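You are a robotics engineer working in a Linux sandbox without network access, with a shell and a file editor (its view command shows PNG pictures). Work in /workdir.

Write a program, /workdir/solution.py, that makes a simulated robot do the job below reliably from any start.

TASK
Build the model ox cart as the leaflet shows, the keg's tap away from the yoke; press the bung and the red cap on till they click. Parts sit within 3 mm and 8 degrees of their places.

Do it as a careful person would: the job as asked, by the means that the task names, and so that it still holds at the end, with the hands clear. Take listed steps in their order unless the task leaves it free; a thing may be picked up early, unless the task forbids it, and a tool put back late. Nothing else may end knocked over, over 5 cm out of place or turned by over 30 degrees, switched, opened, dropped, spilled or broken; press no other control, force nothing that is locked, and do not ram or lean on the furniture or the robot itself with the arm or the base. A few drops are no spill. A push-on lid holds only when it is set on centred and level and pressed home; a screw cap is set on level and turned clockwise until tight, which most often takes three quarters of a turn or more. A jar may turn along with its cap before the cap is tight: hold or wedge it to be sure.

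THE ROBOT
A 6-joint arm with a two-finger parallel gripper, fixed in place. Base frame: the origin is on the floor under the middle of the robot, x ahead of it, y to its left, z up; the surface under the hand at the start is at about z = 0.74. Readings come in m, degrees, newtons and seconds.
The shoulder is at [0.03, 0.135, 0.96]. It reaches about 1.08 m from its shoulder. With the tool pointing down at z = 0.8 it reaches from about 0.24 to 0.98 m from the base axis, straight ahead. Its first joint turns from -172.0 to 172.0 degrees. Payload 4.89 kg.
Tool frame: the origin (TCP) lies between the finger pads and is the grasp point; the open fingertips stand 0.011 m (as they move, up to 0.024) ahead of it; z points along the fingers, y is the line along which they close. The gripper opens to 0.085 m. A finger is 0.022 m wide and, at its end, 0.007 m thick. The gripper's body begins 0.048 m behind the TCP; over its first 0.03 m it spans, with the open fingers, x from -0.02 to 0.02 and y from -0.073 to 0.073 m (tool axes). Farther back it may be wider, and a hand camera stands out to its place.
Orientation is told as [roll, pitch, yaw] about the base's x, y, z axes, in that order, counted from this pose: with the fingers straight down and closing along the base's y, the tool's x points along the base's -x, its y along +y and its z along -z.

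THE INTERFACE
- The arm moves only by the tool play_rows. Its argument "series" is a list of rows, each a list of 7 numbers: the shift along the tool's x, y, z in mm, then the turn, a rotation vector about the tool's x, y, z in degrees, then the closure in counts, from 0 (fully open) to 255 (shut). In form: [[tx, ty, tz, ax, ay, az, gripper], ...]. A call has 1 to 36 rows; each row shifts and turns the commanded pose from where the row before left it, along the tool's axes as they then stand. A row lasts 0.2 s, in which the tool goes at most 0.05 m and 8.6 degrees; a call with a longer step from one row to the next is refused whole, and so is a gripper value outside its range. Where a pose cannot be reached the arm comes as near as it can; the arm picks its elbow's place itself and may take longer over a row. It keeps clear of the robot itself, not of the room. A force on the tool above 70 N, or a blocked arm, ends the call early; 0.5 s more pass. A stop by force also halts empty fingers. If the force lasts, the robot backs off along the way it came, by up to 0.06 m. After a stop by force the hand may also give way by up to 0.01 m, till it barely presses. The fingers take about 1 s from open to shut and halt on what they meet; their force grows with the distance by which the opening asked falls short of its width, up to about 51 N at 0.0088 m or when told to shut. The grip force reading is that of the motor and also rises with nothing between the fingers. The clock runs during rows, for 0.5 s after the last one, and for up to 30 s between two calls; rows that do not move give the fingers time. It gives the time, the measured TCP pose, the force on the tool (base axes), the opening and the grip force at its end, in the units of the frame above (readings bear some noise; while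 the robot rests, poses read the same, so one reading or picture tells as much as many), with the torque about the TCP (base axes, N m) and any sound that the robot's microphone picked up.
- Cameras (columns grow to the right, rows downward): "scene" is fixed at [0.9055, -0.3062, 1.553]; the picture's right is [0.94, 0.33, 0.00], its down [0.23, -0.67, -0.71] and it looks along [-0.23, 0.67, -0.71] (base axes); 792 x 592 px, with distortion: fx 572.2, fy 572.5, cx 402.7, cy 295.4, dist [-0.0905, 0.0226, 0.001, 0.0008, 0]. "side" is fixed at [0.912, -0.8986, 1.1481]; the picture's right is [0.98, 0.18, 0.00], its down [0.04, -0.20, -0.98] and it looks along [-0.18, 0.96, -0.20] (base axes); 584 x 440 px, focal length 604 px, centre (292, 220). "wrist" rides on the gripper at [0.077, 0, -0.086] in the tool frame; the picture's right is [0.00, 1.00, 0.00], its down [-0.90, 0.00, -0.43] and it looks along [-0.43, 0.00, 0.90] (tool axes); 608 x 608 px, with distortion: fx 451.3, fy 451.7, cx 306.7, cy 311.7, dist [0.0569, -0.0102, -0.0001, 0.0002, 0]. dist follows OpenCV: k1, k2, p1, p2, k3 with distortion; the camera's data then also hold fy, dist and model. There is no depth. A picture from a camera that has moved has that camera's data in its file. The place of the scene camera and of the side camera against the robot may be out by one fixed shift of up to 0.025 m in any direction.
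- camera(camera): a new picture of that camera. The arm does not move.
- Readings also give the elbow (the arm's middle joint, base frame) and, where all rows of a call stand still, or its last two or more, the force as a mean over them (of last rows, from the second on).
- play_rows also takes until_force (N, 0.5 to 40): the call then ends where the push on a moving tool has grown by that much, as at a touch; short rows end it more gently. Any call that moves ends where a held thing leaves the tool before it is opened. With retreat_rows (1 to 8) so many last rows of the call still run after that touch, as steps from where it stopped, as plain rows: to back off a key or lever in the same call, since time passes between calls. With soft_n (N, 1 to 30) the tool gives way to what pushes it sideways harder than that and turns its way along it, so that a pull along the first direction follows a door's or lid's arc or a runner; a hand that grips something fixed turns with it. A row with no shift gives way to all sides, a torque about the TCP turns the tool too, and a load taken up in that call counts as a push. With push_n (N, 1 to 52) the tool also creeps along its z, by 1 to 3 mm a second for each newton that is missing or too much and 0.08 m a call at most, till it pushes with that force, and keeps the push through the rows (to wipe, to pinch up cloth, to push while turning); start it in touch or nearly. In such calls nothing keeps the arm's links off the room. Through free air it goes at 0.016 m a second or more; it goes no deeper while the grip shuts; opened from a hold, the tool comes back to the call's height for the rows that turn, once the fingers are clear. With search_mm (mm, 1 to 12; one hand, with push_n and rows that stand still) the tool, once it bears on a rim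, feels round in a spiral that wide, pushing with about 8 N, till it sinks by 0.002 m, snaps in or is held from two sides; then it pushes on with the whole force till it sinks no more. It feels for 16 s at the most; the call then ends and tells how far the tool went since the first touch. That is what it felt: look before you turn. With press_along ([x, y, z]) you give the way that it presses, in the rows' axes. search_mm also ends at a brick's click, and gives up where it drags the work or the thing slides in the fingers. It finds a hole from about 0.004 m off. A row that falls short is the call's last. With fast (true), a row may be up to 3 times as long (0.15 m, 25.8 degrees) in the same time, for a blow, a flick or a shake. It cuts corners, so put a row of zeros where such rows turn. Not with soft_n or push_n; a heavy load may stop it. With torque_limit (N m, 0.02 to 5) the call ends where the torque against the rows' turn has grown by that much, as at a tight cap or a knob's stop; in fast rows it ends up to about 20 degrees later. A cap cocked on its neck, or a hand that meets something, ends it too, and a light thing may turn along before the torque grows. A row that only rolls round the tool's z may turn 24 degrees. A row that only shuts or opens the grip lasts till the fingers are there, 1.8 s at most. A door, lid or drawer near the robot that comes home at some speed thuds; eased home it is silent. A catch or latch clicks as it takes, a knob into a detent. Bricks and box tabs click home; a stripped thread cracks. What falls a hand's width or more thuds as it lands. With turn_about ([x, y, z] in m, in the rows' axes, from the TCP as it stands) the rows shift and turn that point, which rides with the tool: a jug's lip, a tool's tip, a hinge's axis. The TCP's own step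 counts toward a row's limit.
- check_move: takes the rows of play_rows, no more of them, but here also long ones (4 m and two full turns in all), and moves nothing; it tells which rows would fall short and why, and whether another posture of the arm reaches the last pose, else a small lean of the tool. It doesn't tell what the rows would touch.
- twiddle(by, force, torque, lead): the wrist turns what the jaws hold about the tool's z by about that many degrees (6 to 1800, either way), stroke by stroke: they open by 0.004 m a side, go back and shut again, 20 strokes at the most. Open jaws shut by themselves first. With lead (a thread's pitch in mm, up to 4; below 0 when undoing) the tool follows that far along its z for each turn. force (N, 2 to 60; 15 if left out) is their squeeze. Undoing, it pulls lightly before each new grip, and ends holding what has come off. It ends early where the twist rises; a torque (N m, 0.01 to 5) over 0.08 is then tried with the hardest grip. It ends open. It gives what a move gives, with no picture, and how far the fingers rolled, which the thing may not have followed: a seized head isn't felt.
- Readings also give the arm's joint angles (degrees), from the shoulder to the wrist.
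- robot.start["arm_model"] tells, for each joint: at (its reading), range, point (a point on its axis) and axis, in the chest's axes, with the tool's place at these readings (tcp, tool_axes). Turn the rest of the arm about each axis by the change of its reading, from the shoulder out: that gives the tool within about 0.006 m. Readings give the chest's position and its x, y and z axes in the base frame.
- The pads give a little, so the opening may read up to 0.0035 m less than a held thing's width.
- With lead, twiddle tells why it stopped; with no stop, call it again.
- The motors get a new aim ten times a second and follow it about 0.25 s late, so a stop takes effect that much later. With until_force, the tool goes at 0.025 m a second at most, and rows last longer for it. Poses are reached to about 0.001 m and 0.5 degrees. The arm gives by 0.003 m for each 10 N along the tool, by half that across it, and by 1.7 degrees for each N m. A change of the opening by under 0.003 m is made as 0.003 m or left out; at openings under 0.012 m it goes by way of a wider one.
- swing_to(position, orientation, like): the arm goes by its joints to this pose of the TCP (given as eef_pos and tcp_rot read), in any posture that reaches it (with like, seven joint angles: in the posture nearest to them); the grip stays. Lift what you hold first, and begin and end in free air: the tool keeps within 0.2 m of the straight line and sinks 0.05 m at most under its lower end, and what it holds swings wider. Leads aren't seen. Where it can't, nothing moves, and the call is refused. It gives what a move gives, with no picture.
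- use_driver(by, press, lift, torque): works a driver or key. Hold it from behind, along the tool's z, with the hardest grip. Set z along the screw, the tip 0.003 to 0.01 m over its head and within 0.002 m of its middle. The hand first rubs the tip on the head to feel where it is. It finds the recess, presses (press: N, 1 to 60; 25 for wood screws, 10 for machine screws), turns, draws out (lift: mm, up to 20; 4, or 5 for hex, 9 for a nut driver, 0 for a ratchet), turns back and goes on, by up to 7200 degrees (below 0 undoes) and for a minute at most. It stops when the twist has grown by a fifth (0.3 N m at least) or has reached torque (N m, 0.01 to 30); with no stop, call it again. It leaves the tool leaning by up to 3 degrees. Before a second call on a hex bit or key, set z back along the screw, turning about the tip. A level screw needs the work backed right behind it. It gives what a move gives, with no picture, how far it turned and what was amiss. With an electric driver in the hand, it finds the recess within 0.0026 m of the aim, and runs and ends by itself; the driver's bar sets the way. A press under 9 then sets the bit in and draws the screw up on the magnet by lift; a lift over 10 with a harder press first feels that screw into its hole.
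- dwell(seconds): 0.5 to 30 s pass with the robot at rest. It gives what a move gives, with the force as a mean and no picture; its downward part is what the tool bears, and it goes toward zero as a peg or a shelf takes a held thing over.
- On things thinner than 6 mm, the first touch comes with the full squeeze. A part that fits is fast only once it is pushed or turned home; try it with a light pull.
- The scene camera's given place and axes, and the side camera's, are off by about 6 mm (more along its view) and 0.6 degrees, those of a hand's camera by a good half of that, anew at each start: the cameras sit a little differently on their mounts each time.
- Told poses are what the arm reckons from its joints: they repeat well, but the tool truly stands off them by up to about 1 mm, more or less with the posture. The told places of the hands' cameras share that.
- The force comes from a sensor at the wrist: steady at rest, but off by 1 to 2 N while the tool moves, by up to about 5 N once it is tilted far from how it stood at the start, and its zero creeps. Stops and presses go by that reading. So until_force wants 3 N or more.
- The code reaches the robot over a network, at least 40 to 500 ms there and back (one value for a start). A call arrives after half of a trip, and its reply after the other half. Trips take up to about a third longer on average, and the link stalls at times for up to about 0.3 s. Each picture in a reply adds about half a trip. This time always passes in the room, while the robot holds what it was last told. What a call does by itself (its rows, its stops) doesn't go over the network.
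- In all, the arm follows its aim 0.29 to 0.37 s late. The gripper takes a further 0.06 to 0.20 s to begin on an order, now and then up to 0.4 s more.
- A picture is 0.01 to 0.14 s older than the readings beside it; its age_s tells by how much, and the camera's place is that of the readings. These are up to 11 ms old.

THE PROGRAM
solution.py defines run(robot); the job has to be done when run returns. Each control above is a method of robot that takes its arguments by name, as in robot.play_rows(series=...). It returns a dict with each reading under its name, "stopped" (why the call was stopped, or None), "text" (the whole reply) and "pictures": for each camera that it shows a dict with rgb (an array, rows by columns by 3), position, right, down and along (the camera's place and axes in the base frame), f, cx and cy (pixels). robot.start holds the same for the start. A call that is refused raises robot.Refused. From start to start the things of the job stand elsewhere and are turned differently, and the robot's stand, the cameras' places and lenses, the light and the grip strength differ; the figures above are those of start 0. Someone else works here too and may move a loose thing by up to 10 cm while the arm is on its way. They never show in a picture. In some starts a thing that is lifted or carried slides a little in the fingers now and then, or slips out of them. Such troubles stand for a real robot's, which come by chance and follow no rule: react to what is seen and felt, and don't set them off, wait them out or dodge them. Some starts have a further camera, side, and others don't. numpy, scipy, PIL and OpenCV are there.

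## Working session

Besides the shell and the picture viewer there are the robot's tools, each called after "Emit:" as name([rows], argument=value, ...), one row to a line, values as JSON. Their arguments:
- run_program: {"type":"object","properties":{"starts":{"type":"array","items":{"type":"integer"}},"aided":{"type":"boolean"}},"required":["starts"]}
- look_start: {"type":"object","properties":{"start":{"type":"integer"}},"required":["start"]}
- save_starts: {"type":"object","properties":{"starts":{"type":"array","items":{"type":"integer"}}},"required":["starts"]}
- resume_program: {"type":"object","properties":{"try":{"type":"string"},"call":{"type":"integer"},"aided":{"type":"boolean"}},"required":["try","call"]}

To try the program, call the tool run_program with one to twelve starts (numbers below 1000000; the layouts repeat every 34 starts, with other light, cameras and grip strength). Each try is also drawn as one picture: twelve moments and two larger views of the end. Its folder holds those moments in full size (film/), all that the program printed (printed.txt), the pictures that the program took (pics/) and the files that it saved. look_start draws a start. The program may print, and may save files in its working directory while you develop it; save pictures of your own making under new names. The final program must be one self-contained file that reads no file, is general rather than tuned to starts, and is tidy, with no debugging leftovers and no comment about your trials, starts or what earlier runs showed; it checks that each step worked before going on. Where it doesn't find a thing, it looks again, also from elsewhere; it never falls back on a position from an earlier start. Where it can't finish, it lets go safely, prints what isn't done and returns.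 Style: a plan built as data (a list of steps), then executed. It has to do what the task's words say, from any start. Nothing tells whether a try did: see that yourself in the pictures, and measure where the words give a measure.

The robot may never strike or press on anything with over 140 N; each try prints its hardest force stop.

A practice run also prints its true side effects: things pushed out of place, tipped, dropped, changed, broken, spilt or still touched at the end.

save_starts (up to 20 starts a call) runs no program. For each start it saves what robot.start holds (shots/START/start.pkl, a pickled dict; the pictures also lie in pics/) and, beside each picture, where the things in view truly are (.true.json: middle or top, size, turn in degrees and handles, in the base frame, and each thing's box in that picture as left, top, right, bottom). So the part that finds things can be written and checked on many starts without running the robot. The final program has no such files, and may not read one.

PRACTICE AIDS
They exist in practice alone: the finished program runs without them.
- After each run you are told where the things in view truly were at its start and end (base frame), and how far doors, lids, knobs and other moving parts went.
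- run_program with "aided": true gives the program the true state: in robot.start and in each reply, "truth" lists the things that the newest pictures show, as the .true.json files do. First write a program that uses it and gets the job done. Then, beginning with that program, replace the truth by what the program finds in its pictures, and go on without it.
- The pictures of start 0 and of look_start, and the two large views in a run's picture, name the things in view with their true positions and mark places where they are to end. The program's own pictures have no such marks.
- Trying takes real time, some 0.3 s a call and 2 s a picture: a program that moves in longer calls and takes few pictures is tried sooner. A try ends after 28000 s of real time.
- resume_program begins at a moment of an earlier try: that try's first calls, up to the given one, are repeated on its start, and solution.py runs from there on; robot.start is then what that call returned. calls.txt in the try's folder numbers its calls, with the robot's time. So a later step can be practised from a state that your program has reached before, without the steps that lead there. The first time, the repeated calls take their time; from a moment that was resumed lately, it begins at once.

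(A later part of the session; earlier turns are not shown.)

```bash
cd /workdir && ls && wc -l src/*.py && cat src/a_geo.py src/b_shape.py
```

```text
dev.py
env.sh
exp1.py
exp2.py
exp_common.py
fit_frame.py
fit_joint.py
fit_pad.py
fit_parts.py
gt.py
gt2.py
pics
runs
shapefit.py
sheet.py
shots
solution.py
src
start0
t1.py
t10.py
t2.py
t3.py
t4.py
t5.py
t6.py
t7.py
t8.py
t9.py
truth.py
v
  149 src/a_geo.py
  194 src/b_shape.py
  218 src/c_models.py
  159 src/d_view.py
  200 src/e_find.py
  145 src/f_arm.py
  110 src/g_grasp.py
 1175 total
import functools
import itertools
from collections import namedtuple

import cv2
import numpy as np
from scipy.spatial import ConvexHull
from scipy.spatial.transform import Rotation

X, Y, Z = np.eye(3)
TOOL_DOWN = np.diag([-1.0, 1.0, -1.0])


# ---------------------------------------------------------------- geometry (mm, degrees, 4 x 4 poses)

def unit(v):
    v = np.asarray(v, float)
    return v / (np.linalg.norm(v, axis=-1, keepdims=True) + 1e-12)


def dot(a, b):
    return (a * b).sum(-1)


def pose(p=(0, 0, 0), R=None):
    T = np.eye(4)
    T[:3, 3] = p
    if R is not None:
        T[:3, :3] = R
    return T


def turn(axis, degrees):
    return cv2.Rodrigues(unit(axis) * np.radians(degrees))[0]


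def rotvec(R):
    return Rotation.from_matrix(R).as_rotvec(degrees=True)


def from_rotvec(v):
    return cv2.Rodrigues(np.radians(np.asarray(v, float)))[0]


def inv(T):
    return pose(-T[:3, :3].T @ T[:3, 3], T[:3, :3].T)


def apply(T, points):
    return np.asarray(points, float) @ T[:3, :3].T + T[:3, 3]


def shifted(T, v):
    return pose(T[:3, 3] + v, T[:3, :3])


def heading(degrees):
    return np.array([np.cos(np.radians(degrees)), np.sin(np.radians(degrees)), 0.0])


def bearing(v):
    return np.degrees(np.arctan2(v[1], v[0]))


def angle(a, b):
    return np.degrees(np.arccos(np.clip(unit(a) @ unit(b), -1, 1)))


def apart(A, B):
    """Distance and angle between two poses."""
    return np.linalg.norm(A[:3, 3] - B[:3, 3]), np.linalg.norm(rotvec(A[:3, :3].T @ B[:3, :3]))


def between(A, B, s):
    R = A[:3, :3] @ from_rotvec(s * rotvec(A[:3, :3].T @ B[:3, :3]))
    return pose((1 - s) * A[:3, 3] + s * B[:3, 3], R)


def swing(a, b):
    """The least rotation that takes direction a to direction b."""
    return turn(np.cross(a, b), angle(a, b))


def pivoted(T, R, point):
    """T turned by R about one of its own points."""
    return pose(apply(T, point) - R @ T[:3, :3] @ point, R @ T[:3, :3])


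def axes(z, y):
    """The rotation with this z axis and a y axis as near as can be to y."""
    z = unit(z)
    x = unit(np.cross(y, z))
    return np.c_[x, np.cross(z, x), z]


# ---------------------------------------------------------------- the arm's kinematics

class Kinematics:
    UPPER, FORE, SIDE, WRIST, TOOL = 425.0, 392.0, 134.0, 100.0, 242.0
    LOW = np.array([-165, -90, 12, 20, 28, -171])
    HIGH = np.array([165, 105, 155, 240, 143, 171])

    def __init__(self, start):
        self.base = 1000 * (np.array(start["chest position"]) + start["arm_model"]["point"][0])

    def joints(self, T):
        """Joint angles with the elbow up for one tool pose or many; NaN out of reach."""
        z = T[..., :3, 2]
        c = T[..., :3, 3] - self.TOOL * z - self.base
        r = np.hypot(c[..., 0], c[..., 1])
        q1 = np.arctan2(c[..., 1], c[..., 0]) - np.arcsin(self.SIDE / np.maximum(r, self.SIDE))
        e = np.cos(q1)[..., None] * X + np.sin(q1)[..., None] * Y
        pitch = np.arctan2(-dot(z, e), -z[..., 2])
        w = np.cos(pitch)[..., None] * e - np.sin(pitch)[..., None] * Z
        u = c - self.WRIST * w
        k = (dot(u, e) ** 2 + u[..., 2] ** 2 - self.UPPER ** 2 - self.FORE ** 2) / (2 * self.UPPER * self.FORE)
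        q3 = np.arccos(k.clip(-1, 1))
        q2 = np.arctan2(dot(u, e), u[..., 2]) - np.arctan2(self.FORE * np.sin(q3), self.UPPER + self.FORE * k)
        q5 = np.arccos((z[..., 1] * e[..., 0] - z[..., 0] * e[..., 1]).clip(-1, 1))
        q6 = np.arctan2(dot(w, T[..., :3, 1]), -dot(w, T[..., :3, 0]))
        q = np.degrees(np.stack([q1, q2, q3, q2 + q3 - pitch, q5, q6], -1))
        fine = np.all((q > self.LOW) & (q < self.HIGH), -1) & (r > self.SIDE + 60)
        return np.where(fine[..., None], q, np.nan)

    def strain(self, T):
        """How awkward tool poses are: tilted, or near the joints' ends; infinite out of reach."""
        q = self.joints(T)
        spare = np.minimum(q - self.LOW, self.HIGH - q) / (10, 10, 25, 10, 10, 10)
        tilt = np.degrees(np.arccos((-T[..., 2, 2]).clip(-1, 1)))
        return np.nan_to_num((tilt / 28) ** 2 + 4 * (np.maximum(1 - spare, 0) ** 2).sum(-1), nan=np.inf, posinf=np.inf)

    def links(self, q):
        """Tool pose, and the places of the elbow and the three wrist joints."""
        q1, q2, q3, q4, q5, q6 = np.radians(q)
        e, n = np.array([np.cos(q1), np.sin(q1), 0]), np.array([-np.sin(q1), np.cos(q1), 0])
        pitch = q2 + q3 - q4
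        elbow = self.base + self.UPPER * (np.sin(q2) * e + np.cos(q2) * Z)
        first = elbow + self.FORE * (np.sin(q2 + q3) * e + np.cos(q2 + q3) * Z)
        w = np.cos(pitch) * e - np.sin(pitch) * Z
        z = np.sin(q5) * (-np.sin(pitch) * e - np.cos(pitch) * Z) + np.cos(q5) * n
        x = -np.cos(q6) * w - np.sin(q6) * np.cross(z, w)
        second = first + self.SIDE * n
        third = second + self.WRIST * w
        return pose(third + self.TOOL * z, np.c_[x, np.cross(z, x), z]), np.array([elbow, first, second, third])


def told_pose(reply):
    R = Rotation.from_euler("xyz", reply["tcp_rot"], degrees=True).as_matrix() @ TOOL_DOWN
    return pose(1000 * np.array(reply["eef_pos"]), R)


# ---------------------------------------------------------------- shapes

# Each paint's tint against the table's: the means, spreads and correlations of log R/G, log G/B and log brightness.
TINTS = {
    "table": ((0.00, 0.00, -0.05), (0.025, 0.025, 0.22), (0.7, -0.2, 0.0)),
    "white": ((-0.14, -0.18, 0.1), (0.025, 0.03, 0.35), (0.7, -0.1, -0.1)),
    "blue": ((-0.45, -0.37, -0.1), (0.09, 0.045, 0.3), (0.8, 0.2, 0.2)),
    "bed": ((0.26, 0.00, -0.23), (0.07, 0.06, 0.22), (0.85, -0.4, -0.2)),
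    "dark": ((0.15, -0.08, -0.6), (0.08, 0.06, 0.3), (0.8, -0.6, -0.4)),
    "iron": ((-0.04, -0.11, -0.89), (0.07, 0.09, 0.3), (0.85, -0.1, 0.0)),
    "pale": ((-0.04, 0.06, 0.2), (0.042, 0.045, 0.22), (0.8, -0.5, -0.4)),
    "oak": ((0.14, 0.28, -0.15), (0.042, 0.093, 0.25), (0.8, -0.5, -0.4)),
    "brass": ((0.11, 0.48, -0.65), (0.07, 0.185, 0.4), (0.7, -0.75, -0.7)),
    "red": ((0.8, -0.11, -0.45), (0.15, 0.055, 0.25), (0.4, -0.75, -0.5)),
}
PAINTS = list(TINTS)


def lying(z, y=Z, at=(0, 0, 0)):
    """A pose for a primitive whose own z axis runs along z."""
    return pose(at, axes(z, y))


def circle(radius, n=24):
    a = 2 * np.pi * (np.arange(n) + 0.5) / n
    return radius * np.c_[np.cos(a), np.sin(a)]


def rectangle(x0, x1, y0, y1):
    return np.array([[x0, y0], [x1, y0], [x1, y1], [x0, y1]], float)


def mirrored(half):
    """An anticlockwise outline from its right half, given from the bottom up."""
    half = np.array(half, float)
    return np.r_[half, half[::-1] * [-1, 1]]


def creases(hull):
    """Points along the edges of a convex solid, a few millimetres apart."""
    found = [hull.points[hull.vertices]]
    for face, (corners, neighbours) in enumerate(zip(hull.simplices, hull.neighbors)):
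        for k, other in enumerate(neighbours):
            if other > face and hull.equations[face, :3] @ hull.equations[other, :3] < 0.9999:
                a, b = hull.points[np.delete(corners, k)]
                found.append(np.linspace(a, b, int(np.linalg.norm(b - a) / 4) + 2)[1:-1])
    found = np.concatenate(found)
    return found[np.unique(np.round(found / 2.5), axis=0, return_index=True)[1]]


def speckle(hull, spacing):
    """Points strewn evenly over the faces of a convex solid, with their normals."""
    a, b, c = hull.points[hull.simplices].transpose(1, 0, 2)
    areas = np.cumsum(np.linalg.norm(np.cross(b - a, c - a), axis=1) / 2)
    face = np.searchsorted(areas, np.arange(0.5 * spacing ** 2, areas[-1], spacing ** 2))
    u, v = (np.arange(len(face))[:, None] * step % 1 for step in (0.7549, 0.5698))
    u, v = np.where(u + v > 1, 1 - u, u), np.where(u + v > 1, 1 - v, v)
    return np.c_[a[face] + u * (b - a)[face] + v * (c - a)[face], hull.equations[face, :3]]


class Shape:
    """A thing as convex solids (for hiding and touching) and edges (for finding it in pictures)."""

    def __init__(self):
        self.solids, self.paints, self.lines = [], [], []

    def solid(self, points, paint=None, T=np.eye(4)):
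        self.solids.append(apply(T, points))
        self.paints.append(paint)

    def line(self, T, a, b, n1, n2, sharp):
        """Edges from a to b between faces with normals n1 and n2. Unless sharp they show only in outline."""
        R = T[:3, :3]
        n1, n2 = (np.broadcast_to(n, np.shape(a)) @ R.T for n in (n1, n2))
        self.lines.append(np.c_[apply(T, a), apply(T, b), n1, n2, np.broadcast_to(sharp, len(a))])

    def prism(self, outline, lo, hi, paint=None, T=np.eye(4), seen=True):
        outline = np.array(outline, float)
        low, high = (np.c_[outline, np.full(len(outline), z)] for z in (lo, hi))
        side = unit(np.cross(np.roll(low, -1, 0) - low, Z))
        before = np.roll(side, 1, 0)
        if seen:
            self.line(T, low, np.roll(low, -1, 0), side, -Z, True)
            self.line(T, high, np.roll(high, -1, 0), side, Z, True)
            self.line(T, low, high, before, side, (before * side).sum(1) < 0.85)
        pieces = [outline]
        if np.cross(before, side)[:, 2].min() < -1e-6:
            pieces, after, xs = [], np.roll(outline, -1, 0), np.unique(outline[:, 0])
            for x0, x1 in zip(xs, xs[1:]):
                spans = [(a, b) for a, b in zip(outline, after) if min(a[0], b[0]) <= x0 and max(a[0], b[0]) >= x1]
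                pieces.append([(x, a[1] + (b[1] - a[1]) * (x - a[0]) / (b[0] - a[0]))
                               for a, b in spans for x in (x0, x1)])
        for piece in pieces:
            self.solid([(x, y, z) for x, y in piece for z in (lo, hi)], paint, T)

    def box(self, x, y, z, paint=None, T=np.eye(4), seen=True):
        self.prism(rectangle(*x, *y), *z, paint, T, seen)

    def lathe(self, profile, paint=None, T=np.eye(4), n=24, rings=None, seen=True):
        """A convex turned piece from (radius, z) pairs; rings names the corners that show as edges."""
        profile = np.array(profile, float)
        hoops = [np.c_[circle(r, n), np.full(n, z)] for r, z in profile]
        self.solid(np.concatenate([h[::2] for h in hoops]), paint, T)
        if not seen:
            return
        out = unit(np.c_[circle(1, n) + np.roll(circle(1, n), -1, 0), np.zeros(n)])
        normals = [unit(dz * out - dr * Z) for dr, dz in np.diff(profile, axis=0)]
        normals = [np.tile(-Z, (n, 1))] + normals + [np.tile(Z, (n, 1))]
        for i, hoop in enumerate(hoops):
            sharp = normals[i][0] @ normals[i + 1][0] < 0.5 if rings is None else i in rings
            self.line(T, hoop, np.roll(hoop, -1, 0), normals[i], normals[i + 1], sharp)
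            if i:
                self.line(T, hoops[i - 1], hoop, normals[i], np.roll(normals[i], 1, 0), False)

    def rim(self, points, normal, T=np.eye(4)):
        """The rim of a hole."""
        self.line(T, points, np.roll(points, -1, 0), normal, normal, True)

    def opening(self, outline, z, T=np.eye(4)):
        self.rim(np.c_[outline, np.full(len(outline), z)], Z, T)

    def bore(self, radius, x, y, barrel, T):
        """The rim of a hole down z into a barrel of that radius which lies along x."""
        xy = circle(radius, 16)
        points = np.c_[xy + (x, y), np.sqrt(barrel ** 2 - xy[:, 1] ** 2)]
        self.rim(points, unit((points - (0, y, 0)) * (0, 1, 1)), T)

    def done(self):
        self.edges = np.concatenate(self.lines) if self.lines else np.zeros((0, 13))
        hulls = [ConvexHull(s) for s in self.solids]
        faces = [np.unique(np.round(h.equations, 4), axis=0) for h in hulls]
        self.planes = np.concatenate(faces).astype(np.float32)
        self.first = np.cumsum([0] + [len(f) for f in faces[:-1]])
        self.corners = np.concatenate(self.solids)
        self.lo, self.hi = self.corners.min(0), self.corners.max(0)
        self.middle = (self.lo + self.hi) / 2
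        self.radius = np.linalg.norm(self.corners - self.middle, axis=1).max()
        self.cloud = np.concatenate([creases(h) for h in hulls])
        spacing = np.sqrt(sum(h.area for h in hulls) / 600)
        dots = [speckle(h, spacing) for h in hulls]
        paints = np.repeat([PAINTS.index(p) if p else -1 for p in self.paints], [len(d) for d in dots])
        dots = np.concatenate(dots)
        bare = (self.distance(dots[:, :3] + 0.3 * dots[:, 3:]) > 0) & (paints >= 0)
        self.dots, self.normals, self.paint = dots[bare, :3], dots[bare, 3:], paints[bare]
        return self

    def repaint(self, paint, where):
        self.paint[where(*self.dots.T)] = PAINTS.index(paint)
        return self

    def distance(self, points):
        """A lower bound of each point's distance, below zero inside."""
        d = points.astype(np.float32) @ self.planes[:, :3].T + self.planes[:, 3]
        return np.maximum.reduceat(d, self.first, 1).min(1)

    def hides(self, points, eye, grown=-0.25):
        """Which points this shape hides from the eye."""
        hidden = np.zeros(len(points), bool)
        way = unit(eye - points)
        near = np.linalg.norm(np.cross(way, self.middle - points), axis=1) < self.radius + abs(grown)
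        if near.any():
            height = points[near].astype(np.float32) @ self.planes[:, :3].T + (self.planes[:, 3] - np.float32(grown))
            rate = way[near].astype(np.float32) @ self.planes[:, :3].T + np.float32(1e-9)
            reach = -height / rate
            enter = np.maximum.reduceat(np.where(rate < 0, reach, 0), self.first, 1)
            leave = np.minimum.reduceat(np.where(rate > 0, reach, 1e4), self.first, 1)
            far = np.linalg.norm(eye - points[near], axis=1)[:, None]
            hidden[near] = ((leave > np.maximum(enter, 0) + 0.2) & (enter < far)).any(1)
        return hidden

    def samples(self, eye, spacing):
        """Points on the edges that face the eye: edge numbers, places along them, and whether in outline."""
        a, b, n1, n2, sharp = np.split(self.edges, [3, 6, 9, 12], 1)
        way = unit(eye - (a + b) / 2)
        f1, f2 = (n1 * way).sum(1), (n2 * way).sum(1)
        outline = f1 * f2 <= 0
        use = np.flatnonzero(outline | (sharp[:, 0] > 0) & (np.maximum(f1, f2) > 0.2))
        ends = np.r_[0, np.cumsum(np.linalg.norm(np.cross(b[use] - a[use], way[use]), axis=1))]
        along = np.arange(spacing / 2, ends[-1], spacing)
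        i = np.searchsorted(ends, along) - 1
        return use[i], (along - ends[i]) / (ends[i + 1] - ends[i]), outline[use[i]]


def gaps(points, things, limit):
    """Each point's distance from the nearest of the things, which are (shape, pose) pairs, up to a limit."""
    found = np.full(len(points), float(limit))
    for shape, T in things:
        local = (points - T[:3, 3]) @ T[:3, :3]
        near = np.all((local > shape.lo - limit) & (local < shape.hi + limit), 1)
        if near.any():
            found[near] = np.minimum(found[near], shape.distance(local[near]))
    return found
```

```bash
cd /workdir && cat src/c_models.py src/d_view.py
```

```text
# ---------------------------------------------------------------- the kit, its racks and the gripper

TABLE = 740.0
ACROSS = pose(R=np.c_[Y, Z, X])
STAKE_HOLES = [(x, y) for x in (-109, -45, 19) for y in (-41, 41)]
RACK_HOLES = [(x, y) for x in (-50, 0, 50) for y in (-25, 25)]


def frame_shape():
    s = Shape()
    s.box((-155, 155), (-100, 100), (0, 14.6), "dark")
    s.prism([(-130, -50), (39.5, -50), (62.5, -36.2), (86, -8.7), (86, 8.7), (62.5, 36.2), (39.5, 50), (-130, 50)],
            90, 104, "bed")
    s.box((86, 152.3), (-8.7, 8.7), (90, 104), "bed")
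    s.box((130.4, 140.4), (-5, 5), (104, 115.6), "pale")
    s.lathe([(2.75, 115.6), (2.75, 125), (2, 126)], "pale", pose((135.4, 0, 0)))
    for hole in STAKE_HOLES:
        s.opening(circle(4.85, 16) + hole, 104)
    for x in (-73, -17):
        s.opening(rectangle(x - 5.5, x + 5.5, -14.5, 14.5), 104)
    for side in (-1, 1):
        s.lathe([(8, 50), (8, 102), (5.7, 105)], "pale", lying(side * Y, at=(-45, 0, 78)), 32)
        s.bore(3.1, side * 91.8, 0, 8, pose((-45, 0, 78), turn(Z, 90)))
    s.lathe([(12.5, -50), (12.5, 50)], None, lying(Y, at=(-45, 0, 78)))
    s.lathe([(5.8, 14.6), (5.8, 90)], None, pose((105.5, 0, 0)))
    s.box((-65, -25), (-25, 25), (14.6, 90), seen=False)
    return s.done()


def wheel_rack_shape():
    s = Shape()
    s.box((-55, 55), (-60, 60), (0, 7), "blue")
    for y in (-49, -27, 27, 49):
        s.box((-50, 50), (y - 3.7, y + 3.7), (7, 27), "blue")
    return s.done()


def stake_rack_shape():
    s = Shape()
    s.box((-70, 140), (-45, 45), (0, 28), "blue")
    for y in (-25, 25):
        s.opening(circle(3.3, 12) + (110, y), 28)
    return s.done()


def board_shape():
    s = Shape()
    s.box((-215, 25), (-90, 90), (0, 18), "blue")
    for x in (-185, -135):
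        s.opening(rectangle(x - 6, x + 6, -62.8, -33.2), 18)
    s.opening(circle(6.5, 16) + (-60, 50), 18)
    for y in (28.5, 71.5):
        s.box((-164.5, -105.5), (y - 3.5, y + 3.5), (18, 23), "blue")
    s.box((-9, 9), (-11, 11), (18, 52), "blue", seen=False)
    return s.done()


def leaflet_shape():
    s = Shape()
    s.box((-214, 214), (0, 315), (-1, 1), "white", pose((0, 0, 1), turn(X, 59)))
    s.box((-214, 214), (0, 190), (0, 2), "white")
    for x in (-140, 140):
        s.prism([(0, 0), (190, 0), (103, 171)], x - 1, x + 1, None, ACROSS, seen=False)
    return s.done()


def hem_shape():
    """The white strip along which a leaflet's stand meets the table."""
    s = Shape()
    s.box((-214, 214), (0, 30), (0, 2), "white", seen=False)
    corners = np.array([(-214, 12, 2), (-214, 0, 2), (214, 0, 2), (214, 12, 2)], float)
    s.line(np.eye(4), corners[:-1], corners[1:], Z, Z, True)
    return s.done()


def wheel_shape():
    s = Shape()
    s.lathe([(58, -6), (58, 6)], "dark", n=64)
    s.lathe([(14, -15), (14, 15)], "bed")
    for side in (-1, 1):
        s.opening(circle(8.65), 15, lying(side * Z, Y))
    return s.done().repaint("iron", lambda x, y, z: np.hypot(x, y) > 55)


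def peg_shape(head, shank, paint):
    s = Shape()
    s.lathe(head, paint)
    s.lathe(shank, paint, rings=[0])
    return s.done()


def saddle_shape():
    s = Shape()
    s.prism(mirrored([(29, 0), (29, 21), (26, 21), (13, 8)]), -7, 7, "pale", ACROSS)
    s.prism(mirrored([(11.5, -11), (14, -8.5), (14, 0)]), -4.8, 4.8, "pale", ACROSS)
    return s.done()


def keg_shape(body):
    s = Shape()
    half = [(28.5, 10), (27.8, 25), (27.4, 31.2), (25.9, 41), (25.3, 47.2), (23.9, 50.2)]
    s.lathe([(r, -x) for r, x in half[::-1]] + half, "oak" if body else None, lying(X), 48,
            [0, 1, 2, 3, 4, 7, 8, 9, 10, 11], body)
    s.bore(6.25, 0, 0, 28.5, np.eye(4))
    s.lathe([(2.9, -71), (2.9, -50.2)], "brass", lying(X, at=(0, 0, -11.2)), 12, [])
    s.lathe([(4.4, -15), (4.4, -4)], "brass", pose((-60, 0, 0)), 12)
    s.box((-61, -59), (-7.4, 7.4), (-3.7, 3.9), "brass")
    s.lathe([(2.9, -21), (2.9, -11.2)], "brass", pose((-71, 0, 0)), 12, [0])
    return s.done().repaint("iron", lambda x, y, z: (np.abs(np.abs(np.abs(x) - 36) - 8) < 3) & (np.hypot(y, z) > 24))


def yoke_shape():
    s = Shape()
    s.prism(mirrored([(18, 0), (34, 4), (56, 4), (72, -1), (72, 13), (56, 18), (34, 18), (18, 14)]), -10, 10,
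            "pale", ACROSS)
    s.opening(rectangle(-5.7, 5.7, -5.7, 5.7), 14)
    for y in (-61.2, -29, 29, 61.2):
        s.lathe([(2.2, -25), (2.2, 3)], "dark", pose((0, y, 0)), 12, [0])
    return s.done()


def cap_shape():
    s = Shape()
    s.lathe([(9, 0), (9, 12), (8.2, 15.4), (5.8, 18.1), (2.3, 19.7), (0.5, 20)], "red")
    return s.done()


def fingertip(opening):
    """How far the fingertips stand ahead of the TCP."""
    return np.sqrt(57.5 ** 2 - (opening / 2 - 5.7) ** 2) - 33.0


@functools.cache
def pads_shape(opening):
    """The two finger pads, in the tool frame."""
    s = Shape()
    a = np.radians(np.arange(0, 91, 15))
    outline = mirrored([(11, -37.4), *np.c_[6 + 5 * np.cos(a), 5 * np.sin(a) - 5]])
    for side in (-1, 1):
        T = pose((0, side * opening / 2, fingertip(opening)), np.c_[side * X, Z, -side * Y])
        s.prism(outline, -6.5, -1.5, T=T)
        metal = len(s.lines)
        s.prism(outline, -1.5, 0, T=T)
        for line in s.lines[metal:]:
            line[:, 12] = 0
        s.box((-7, 7), (-40, -9), (-13.5, -5.5), T=T, seen=False)
        s.box((-7, 7), (-60, -38.4), (-30, -2), T=T, seen=False)
    return s.done()


@functools.cache
def hand_shape(opening, camera=True):
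    """The room that the gripper takes up, in the tool frame."""
    s, w, t = Shape(), opening / 2, fingertip(opening)
    for side in (-1, 1):
        T = pose(R=np.c_[side * Y, Z, side * X])
        s.box((w, w + 7.5), (t - 38, t), (-11, 11), T=T, seen=False)
        s.prism([(w + 6, t - 40), (w + 20, t - 40), (w + 14, t - 14), (w + 6, t - 6)], -9, 9, T=T, seen=False)
        s.prism([(w, t - 60), (w + 35, t - 60), (w + 35, t - 46), (w + 20, t - 35), (w, t - 38)], -16, 16,
                T=T, seen=False)
        s.solid([(y, z, x) for x in (-21, 21) for y, z in
                 [(0, -98), (72, -98), (76, -70), (w + 35, t - 50), (w + 2, t - 46), (0, -60)]], T=T)
    if camera:
        s.lathe([(48, -200), (48, -100), (42, -70), (30, -50)], n=32, seen=False)
        s.box((20, 98), (-24, 24), (-118, -68), seen=False)
        s.box((-62, -20), (-24, 24), (-140, -90), seen=False)
    return s.done()


SHAPES = {
    "frame": frame_shape(), "wheel rack": wheel_rack_shape(), "stake rack": stake_rack_shape(),
    "board": board_shape(), "leaflet": leaflet_shape(), "hem": hem_shape(),
    "wheel": wheel_shape(), "saddle": saddle_shape(),
    "keg": keg_shape(True), "fittings": keg_shape(False), "yoke": yoke_shape(), "cap": cap_shape(),
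    "pin": peg_shape([(6.5, 0), (6.5, 18), (4.2, 20)], [(1.1, -22), (2.75, -18), (2.75, 0)], "brass"),
    "bung": peg_shape([(9, 0), (9, 15), (7, 17)], [(4.3, -8), (5.75, -6), (5.75, 0)], "dark"),
    "stake": peg_shape([(6.5, 0), (6, 71), (4.1, 75)], [(3, -12), (4.5, -10), (4.5, 0)], "pale"),
}

# Where the racks hold things upright.
SEATS = {
    "wheel": [("wheel rack", lying(Y, at=(0, y, 65))) for y in (-38, 38)],
    "stake": [("stake rack", pose((x, y, 28))) for x, y in RACK_HOLES],
    "pin": [("stake rack", pose((110, y, 28))) for y in (-25, 25)],
    "saddle": [("board", pose((x, -48, 18))) for x in (-185, -135)],
    "bung": [("board", pose((-60, 50, 18)))],
    "yoke": [("board", pose((0, 0, 52)))],
}
RACKS = {"board": "yoke", "stake rack": "stake", "wheel rack": "wheel"}


def stocked(rack):
    """A rack together with the parts that come in it."""
    s = Shape()
    for shape, T in [(SHAPES[rack], np.eye(4))] + [(SHAPES[RACKS[rack]], T) for _, T in SEATS[RACKS[rack]]]:
        for solid, paint in zip(shape.solids, shape.paints):
            s.solid(solid, paint, T)
        s.line(T, *np.split(shape.edges[:, :12], 4, 1), shape.edges[:, 12])
    return s.done()


SHAPES.update({"full " + rack: stocked(rack) for rack in RACKS})


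def resting(kind, *turns):
    """Poses in which a thing lies on level ground, with its middle over the origin."""
    shape = SHAPES[kind]
    return [pose(-R @ shape.middle * (1, 1, 0) - (shape.corners @ R[2]).min() * Z, R) for R in turns]


UPRIGHT, ON_SIDE = np.eye(3), turn(Y, 90)
RESTS = {kind: resting(kind, *turns) for kind, turns in {
    **{kind: [UPRIGHT] for kind in SHAPES},
    "wheel": [UPRIGHT, ON_SIDE], "pin": [ON_SIDE], "bung": [ON_SIDE, UPRIGHT, turn(Y, 180)], "stake": [ON_SIDE],
    "cap": [UPRIGHT, ON_SIDE], "saddle": [UPRIGHT, ON_SIDE, turn(Y, 180)], "yoke": [UPRIGHT, ON_SIDE, turn(Y, 180)],
    "keg": [turn(X, roll) for roll in np.arange(0, 360, 22.5)]}.items()}


# ---------------------------------------------------------------- pictures and edge fitting

def camera_pose(picture):
    R = Rotation.from_matrix(np.c_[picture["right"], picture["down"], picture["along"]]).as_matrix()
    return pose(1000 * np.array(picture["position"]), R)


class View:
    """A picture freed of distortion, where it was taken from, and the shapes that ride with the camera and block it."""

    def __init__(self, picture, T, tool=None, blockers=()):
        self.T, self.tool, self.blockers = T, tool, list(blockers)
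        rgb = np.asarray(picture["rgb"], np.uint8)
        self.size = np.array(rgb.shape[1::-1])
        lens = np.array([[picture["f"], 0, picture["cx"]], [0, picture.get("fy", picture["f"]), picture["cy"]], Z])
        bend = np.array(picture.get("dist", np.zeros(5)), float)
        self.lens = cv2.getOptimalNewCameraMatrix(lens, bend, self.size, 0)[0]
        maps = cv2.initUndistortRectifyMap(lens, bend, None, self.lens, self.size, cv2.CV_32FC1)
        self.rgb = cv2.remap(rgb, *maps, cv2.INTER_CUBIC, borderMode=cv2.BORDER_REPLICATE)
        self.image = cv2.GaussianBlur(self.rgb.astype(np.float32), (0, 0), 0.6)
        self.code = (self.image.astype(np.int32) >> 2) @ np.array([4096, 64, 1], np.int32)
        self.focal, self.centre = np.diag(self.lens)[:2], self.lens[:2, 2]

    def project(self, points):
        c = (points - self.T[:3, 3]) @ self.T[:3, :3]
        return c[..., :2] / np.maximum(c[..., 2:], 1.0) * self.focal + self.centre

    def on_level(self, uv, z):
        xy = (np.asarray(uv, float) - self.centre) / self.focal
        way = np.concatenate([xy, np.ones(xy.shape[:-1] + (1,))], -1) @ self.T[:3, :3].T
        return self.T[:3, 3] + way * (z - self.T[2, 3]) / np.minimum(way[..., 2:], -0.02)

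    def from_above(self, image, corner, cell, count):
        """The image laid onto a level square grid that begins at a corner."""
        H = self.lens @ self.T[:3, :3].T @ np.c_[cell * X, cell * Y, corner - self.T[:3, 3]]
        ahead = H[2, 0] * np.arange(count) + H[2, 1] * np.arange(count)[:, None] + H[2, 2] > 0
        return cv2.warpPerspective(image, H, (count, count), flags=cv2.WARP_INVERSE_MAP + cv2.INTER_LINEAR) * ahead[..., None]

    def inside(self, uv, margin=3):
        return np.all((uv > margin) & (uv < self.size - 1 - margin), -1)

    def sees(self, points, others=()):
        """Which points lie in the picture with nothing in front of them."""
        seen = self.inside(self.project(points))
        for shape, T in [*self.blockers, *others]:
            back = inv(T)
            seen[seen] = ~shape.hides(apply(back, points[seen]), apply(back, self.T[:3, 3]), 0.3)
        return seen

    def covered(self, things, paints=None):
        """A mask of the pixels that the things' solids cover, or only their solids of some paints."""
        mask = np.zeros(self.code.shape, np.uint8)
        for shape, T in things:
            for solid, paint in zip(shape.solids, shape.paints):
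                if paints is None or paint in paints:
                    uv = self.project(apply(T, solid)).clip(-2e4, 2e4)
                    cv2.fillConvexPoly(mask, cv2.convexHull(uv.astype(np.int32)), 1)
        return cv2.dilate(mask, np.ones((5, 5), np.uint8)) > 0


def read(image, uv):
    uv = uv.astype(np.float32)
    return cv2.remap(image, uv[..., 0], uv[..., 1], cv2.INTER_LINEAR, borderMode=cv2.BORDER_REPLICATE)


class Trace:
    """The visible edges of a shape at a pose, as points of one view with the normals across them."""

    def __init__(self, shape, T, view, others=(), count=350):
        eye = apply(inv(T), view.T[:3, 3])
        pixel = np.linalg.norm(eye - shape.middle) / view.focal[0]
        self.slack = np.clip(0.45 / pixel, 1.0, 1.6)
        edge, t, outline = shape.samples(eye, max(2.0 * pixel, 14 * shape.radius / count))
        a, b = shape.edges[edge, :3], shape.edges[edge, 3:6]
        local = a + t[:, None] * (b - a)
        keep = view.sees(apply(T, local), others) if len(local) else np.zeros(0, bool)
        if keep.any():
            keep[keep] = ~shape.hides(local[keep], eye)
        self.view, self.edge, self.t, self.outline, self.local = view, edge[keep], t[keep], outline[keep], local[keep]
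        points = apply(T, self.local)
        self.uv = view.project(points)
        along = unit(view.project(points + 0.1 * unit(b - a)[keep] @ T[:3, :3].T) - self.uv)
        self.normal = along[:, ::-1] * [1, -1]

    def search(self, reach):
        """For each point, the offset (px) of the best picture edge within reach, and its contrast."""
        if not len(self.uv):
            self.offset = self.contrast = np.zeros(0)
            return self
        s = np.arange(-reach - 1, reach + 1.01, 0.5)
        line = self.uv[:, None] + s[:, None] * self.normal[:, None]
        side = (self.normal[:, ::-1] * [1, -1])[:, None]
        profile = sum(read(self.view.image, line + k * side) for k in (-1, 0, 1)) / 3
        slope = np.linalg.norm(profile[:, 2:] - profile[:, :-2], axis=2)
        mid = slope[:, 1:-1]
        peak = (mid >= slope[:, :-2]) & (mid > slope[:, 2:])
        contrast = mid / (20 + profile[:, 2:-2].mean(2))
        merit = peak * np.minimum(contrast, 0.3) * np.exp(-0.5 * (s[2:-2] / (0.6 * reach)) ** 2)
        i, rows = merit.argmax(1), np.arange(len(mid))
        before, here, after = slope[rows, i], slope[rows, i + 1], slope[rows, i + 2]
        self.offset = s[i + 2] + 0.25 * np.clip((after - before) / (2 * here - before - after + 1e-6), -1, 1)
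        self.contrast = contrast[rows, i] * peak[rows, i]
        self.goal = ((self.uv + self.offset[:, None] * self.normal) * self.normal).sum(1)
        return self

    def errors(self, T, scale):
        """Misfits (px) at pose T, their weights, the points, and the misfits' gradients by the points."""
        points = apply(T, self.local)
        miss = self.goal - (self.view.project(points) * self.normal).sum(1)
        weight = np.clip((self.contrast - 0.03) / 0.1, 0, 1) * np.clip(1 - (miss / scale) ** 2, 0, 1) ** 2
        c = (points - self.view.T[:3, 3]) @ self.view.T[:3, :3]
        across = np.c_[self.normal, -(self.normal * c[:, :2]).sum(1) / c[:, 2]] * self.view.focal[0] / c[:, 2:]
        return miss, weight, points, across @ self.view.T[:3, :3].T


def nudged(T, step):
    """T shifted (mm) and turned about its own origin (degrees) in the outer axes."""
    return pose(T[:3, 3] + step[:3], from_rotvec(step[3:]) @ T[:3, :3])


def gradient(points, across, about):
    return np.c_[across, np.radians(np.cross(points - about, across))]


def stiffness(spread, R=np.eye(3)):
    """The weights that hold a pose within a spread (mm, degrees) along and about the axes R."""
    B = np.kron(np.eye(2), R)
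    return B / np.square(np.asarray(spread, float)) @ B.T


def offset(T, U, point):
    """The shift of one of T's points, and the turn, that take T to U."""
    return np.r_[apply(U, point) - apply(T, point), rotvec(U[:3, :3] @ T[:3, :3].T)]


def fit(shape, T, views, stiff, others=(), reaches=(6, 4, 3, 2), prior=None, pivot=None):
    """Refines a pose on the edges in the views, held to the prior as stiffly as given."""
    prior, pivot = T if prior is None else prior, shape.middle if pivot is None else pivot
    for reach in reaches:
        traces = [t.search(reach) for t in (Trace(shape, T, v, others) for v in views) if len(t.uv)]
        for scale in (1.5, 1.0, 0.7):
            H, g = stiff.copy(), stiff @ offset(T, prior, pivot)
            for trace in traces:
                miss, weight, points, across = trace.errors(T, max(scale * reach, 1.3))
                J = gradient(points, across, apply(T, pivot))
                weight = weight / (0.5 * reach) ** 2
                H, g = H + J.T @ (J * weight[:, None]), g + J.T @ (weight * miss)
            step = np.linalg.solve(H, g)
            T = shifted(pivoted(T, from_rotvec(step[3:]), pivot), step[:3])
    return T


def agreement(shape, T, views, others=()):
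    """The share of a shape's visible edges that the views show, and how many edge points were looked at."""
    traces = [Trace(shape, T, v, others).search(2) for v in views]
    hits = np.concatenate([[]] + [(np.abs(t.offset) < t.slack) * np.clip((t.contrast - 0.03) / 0.07, 0, 1) for t in traces])
    return (hits.mean() if len(hits) else 0.0), len(hits)
```

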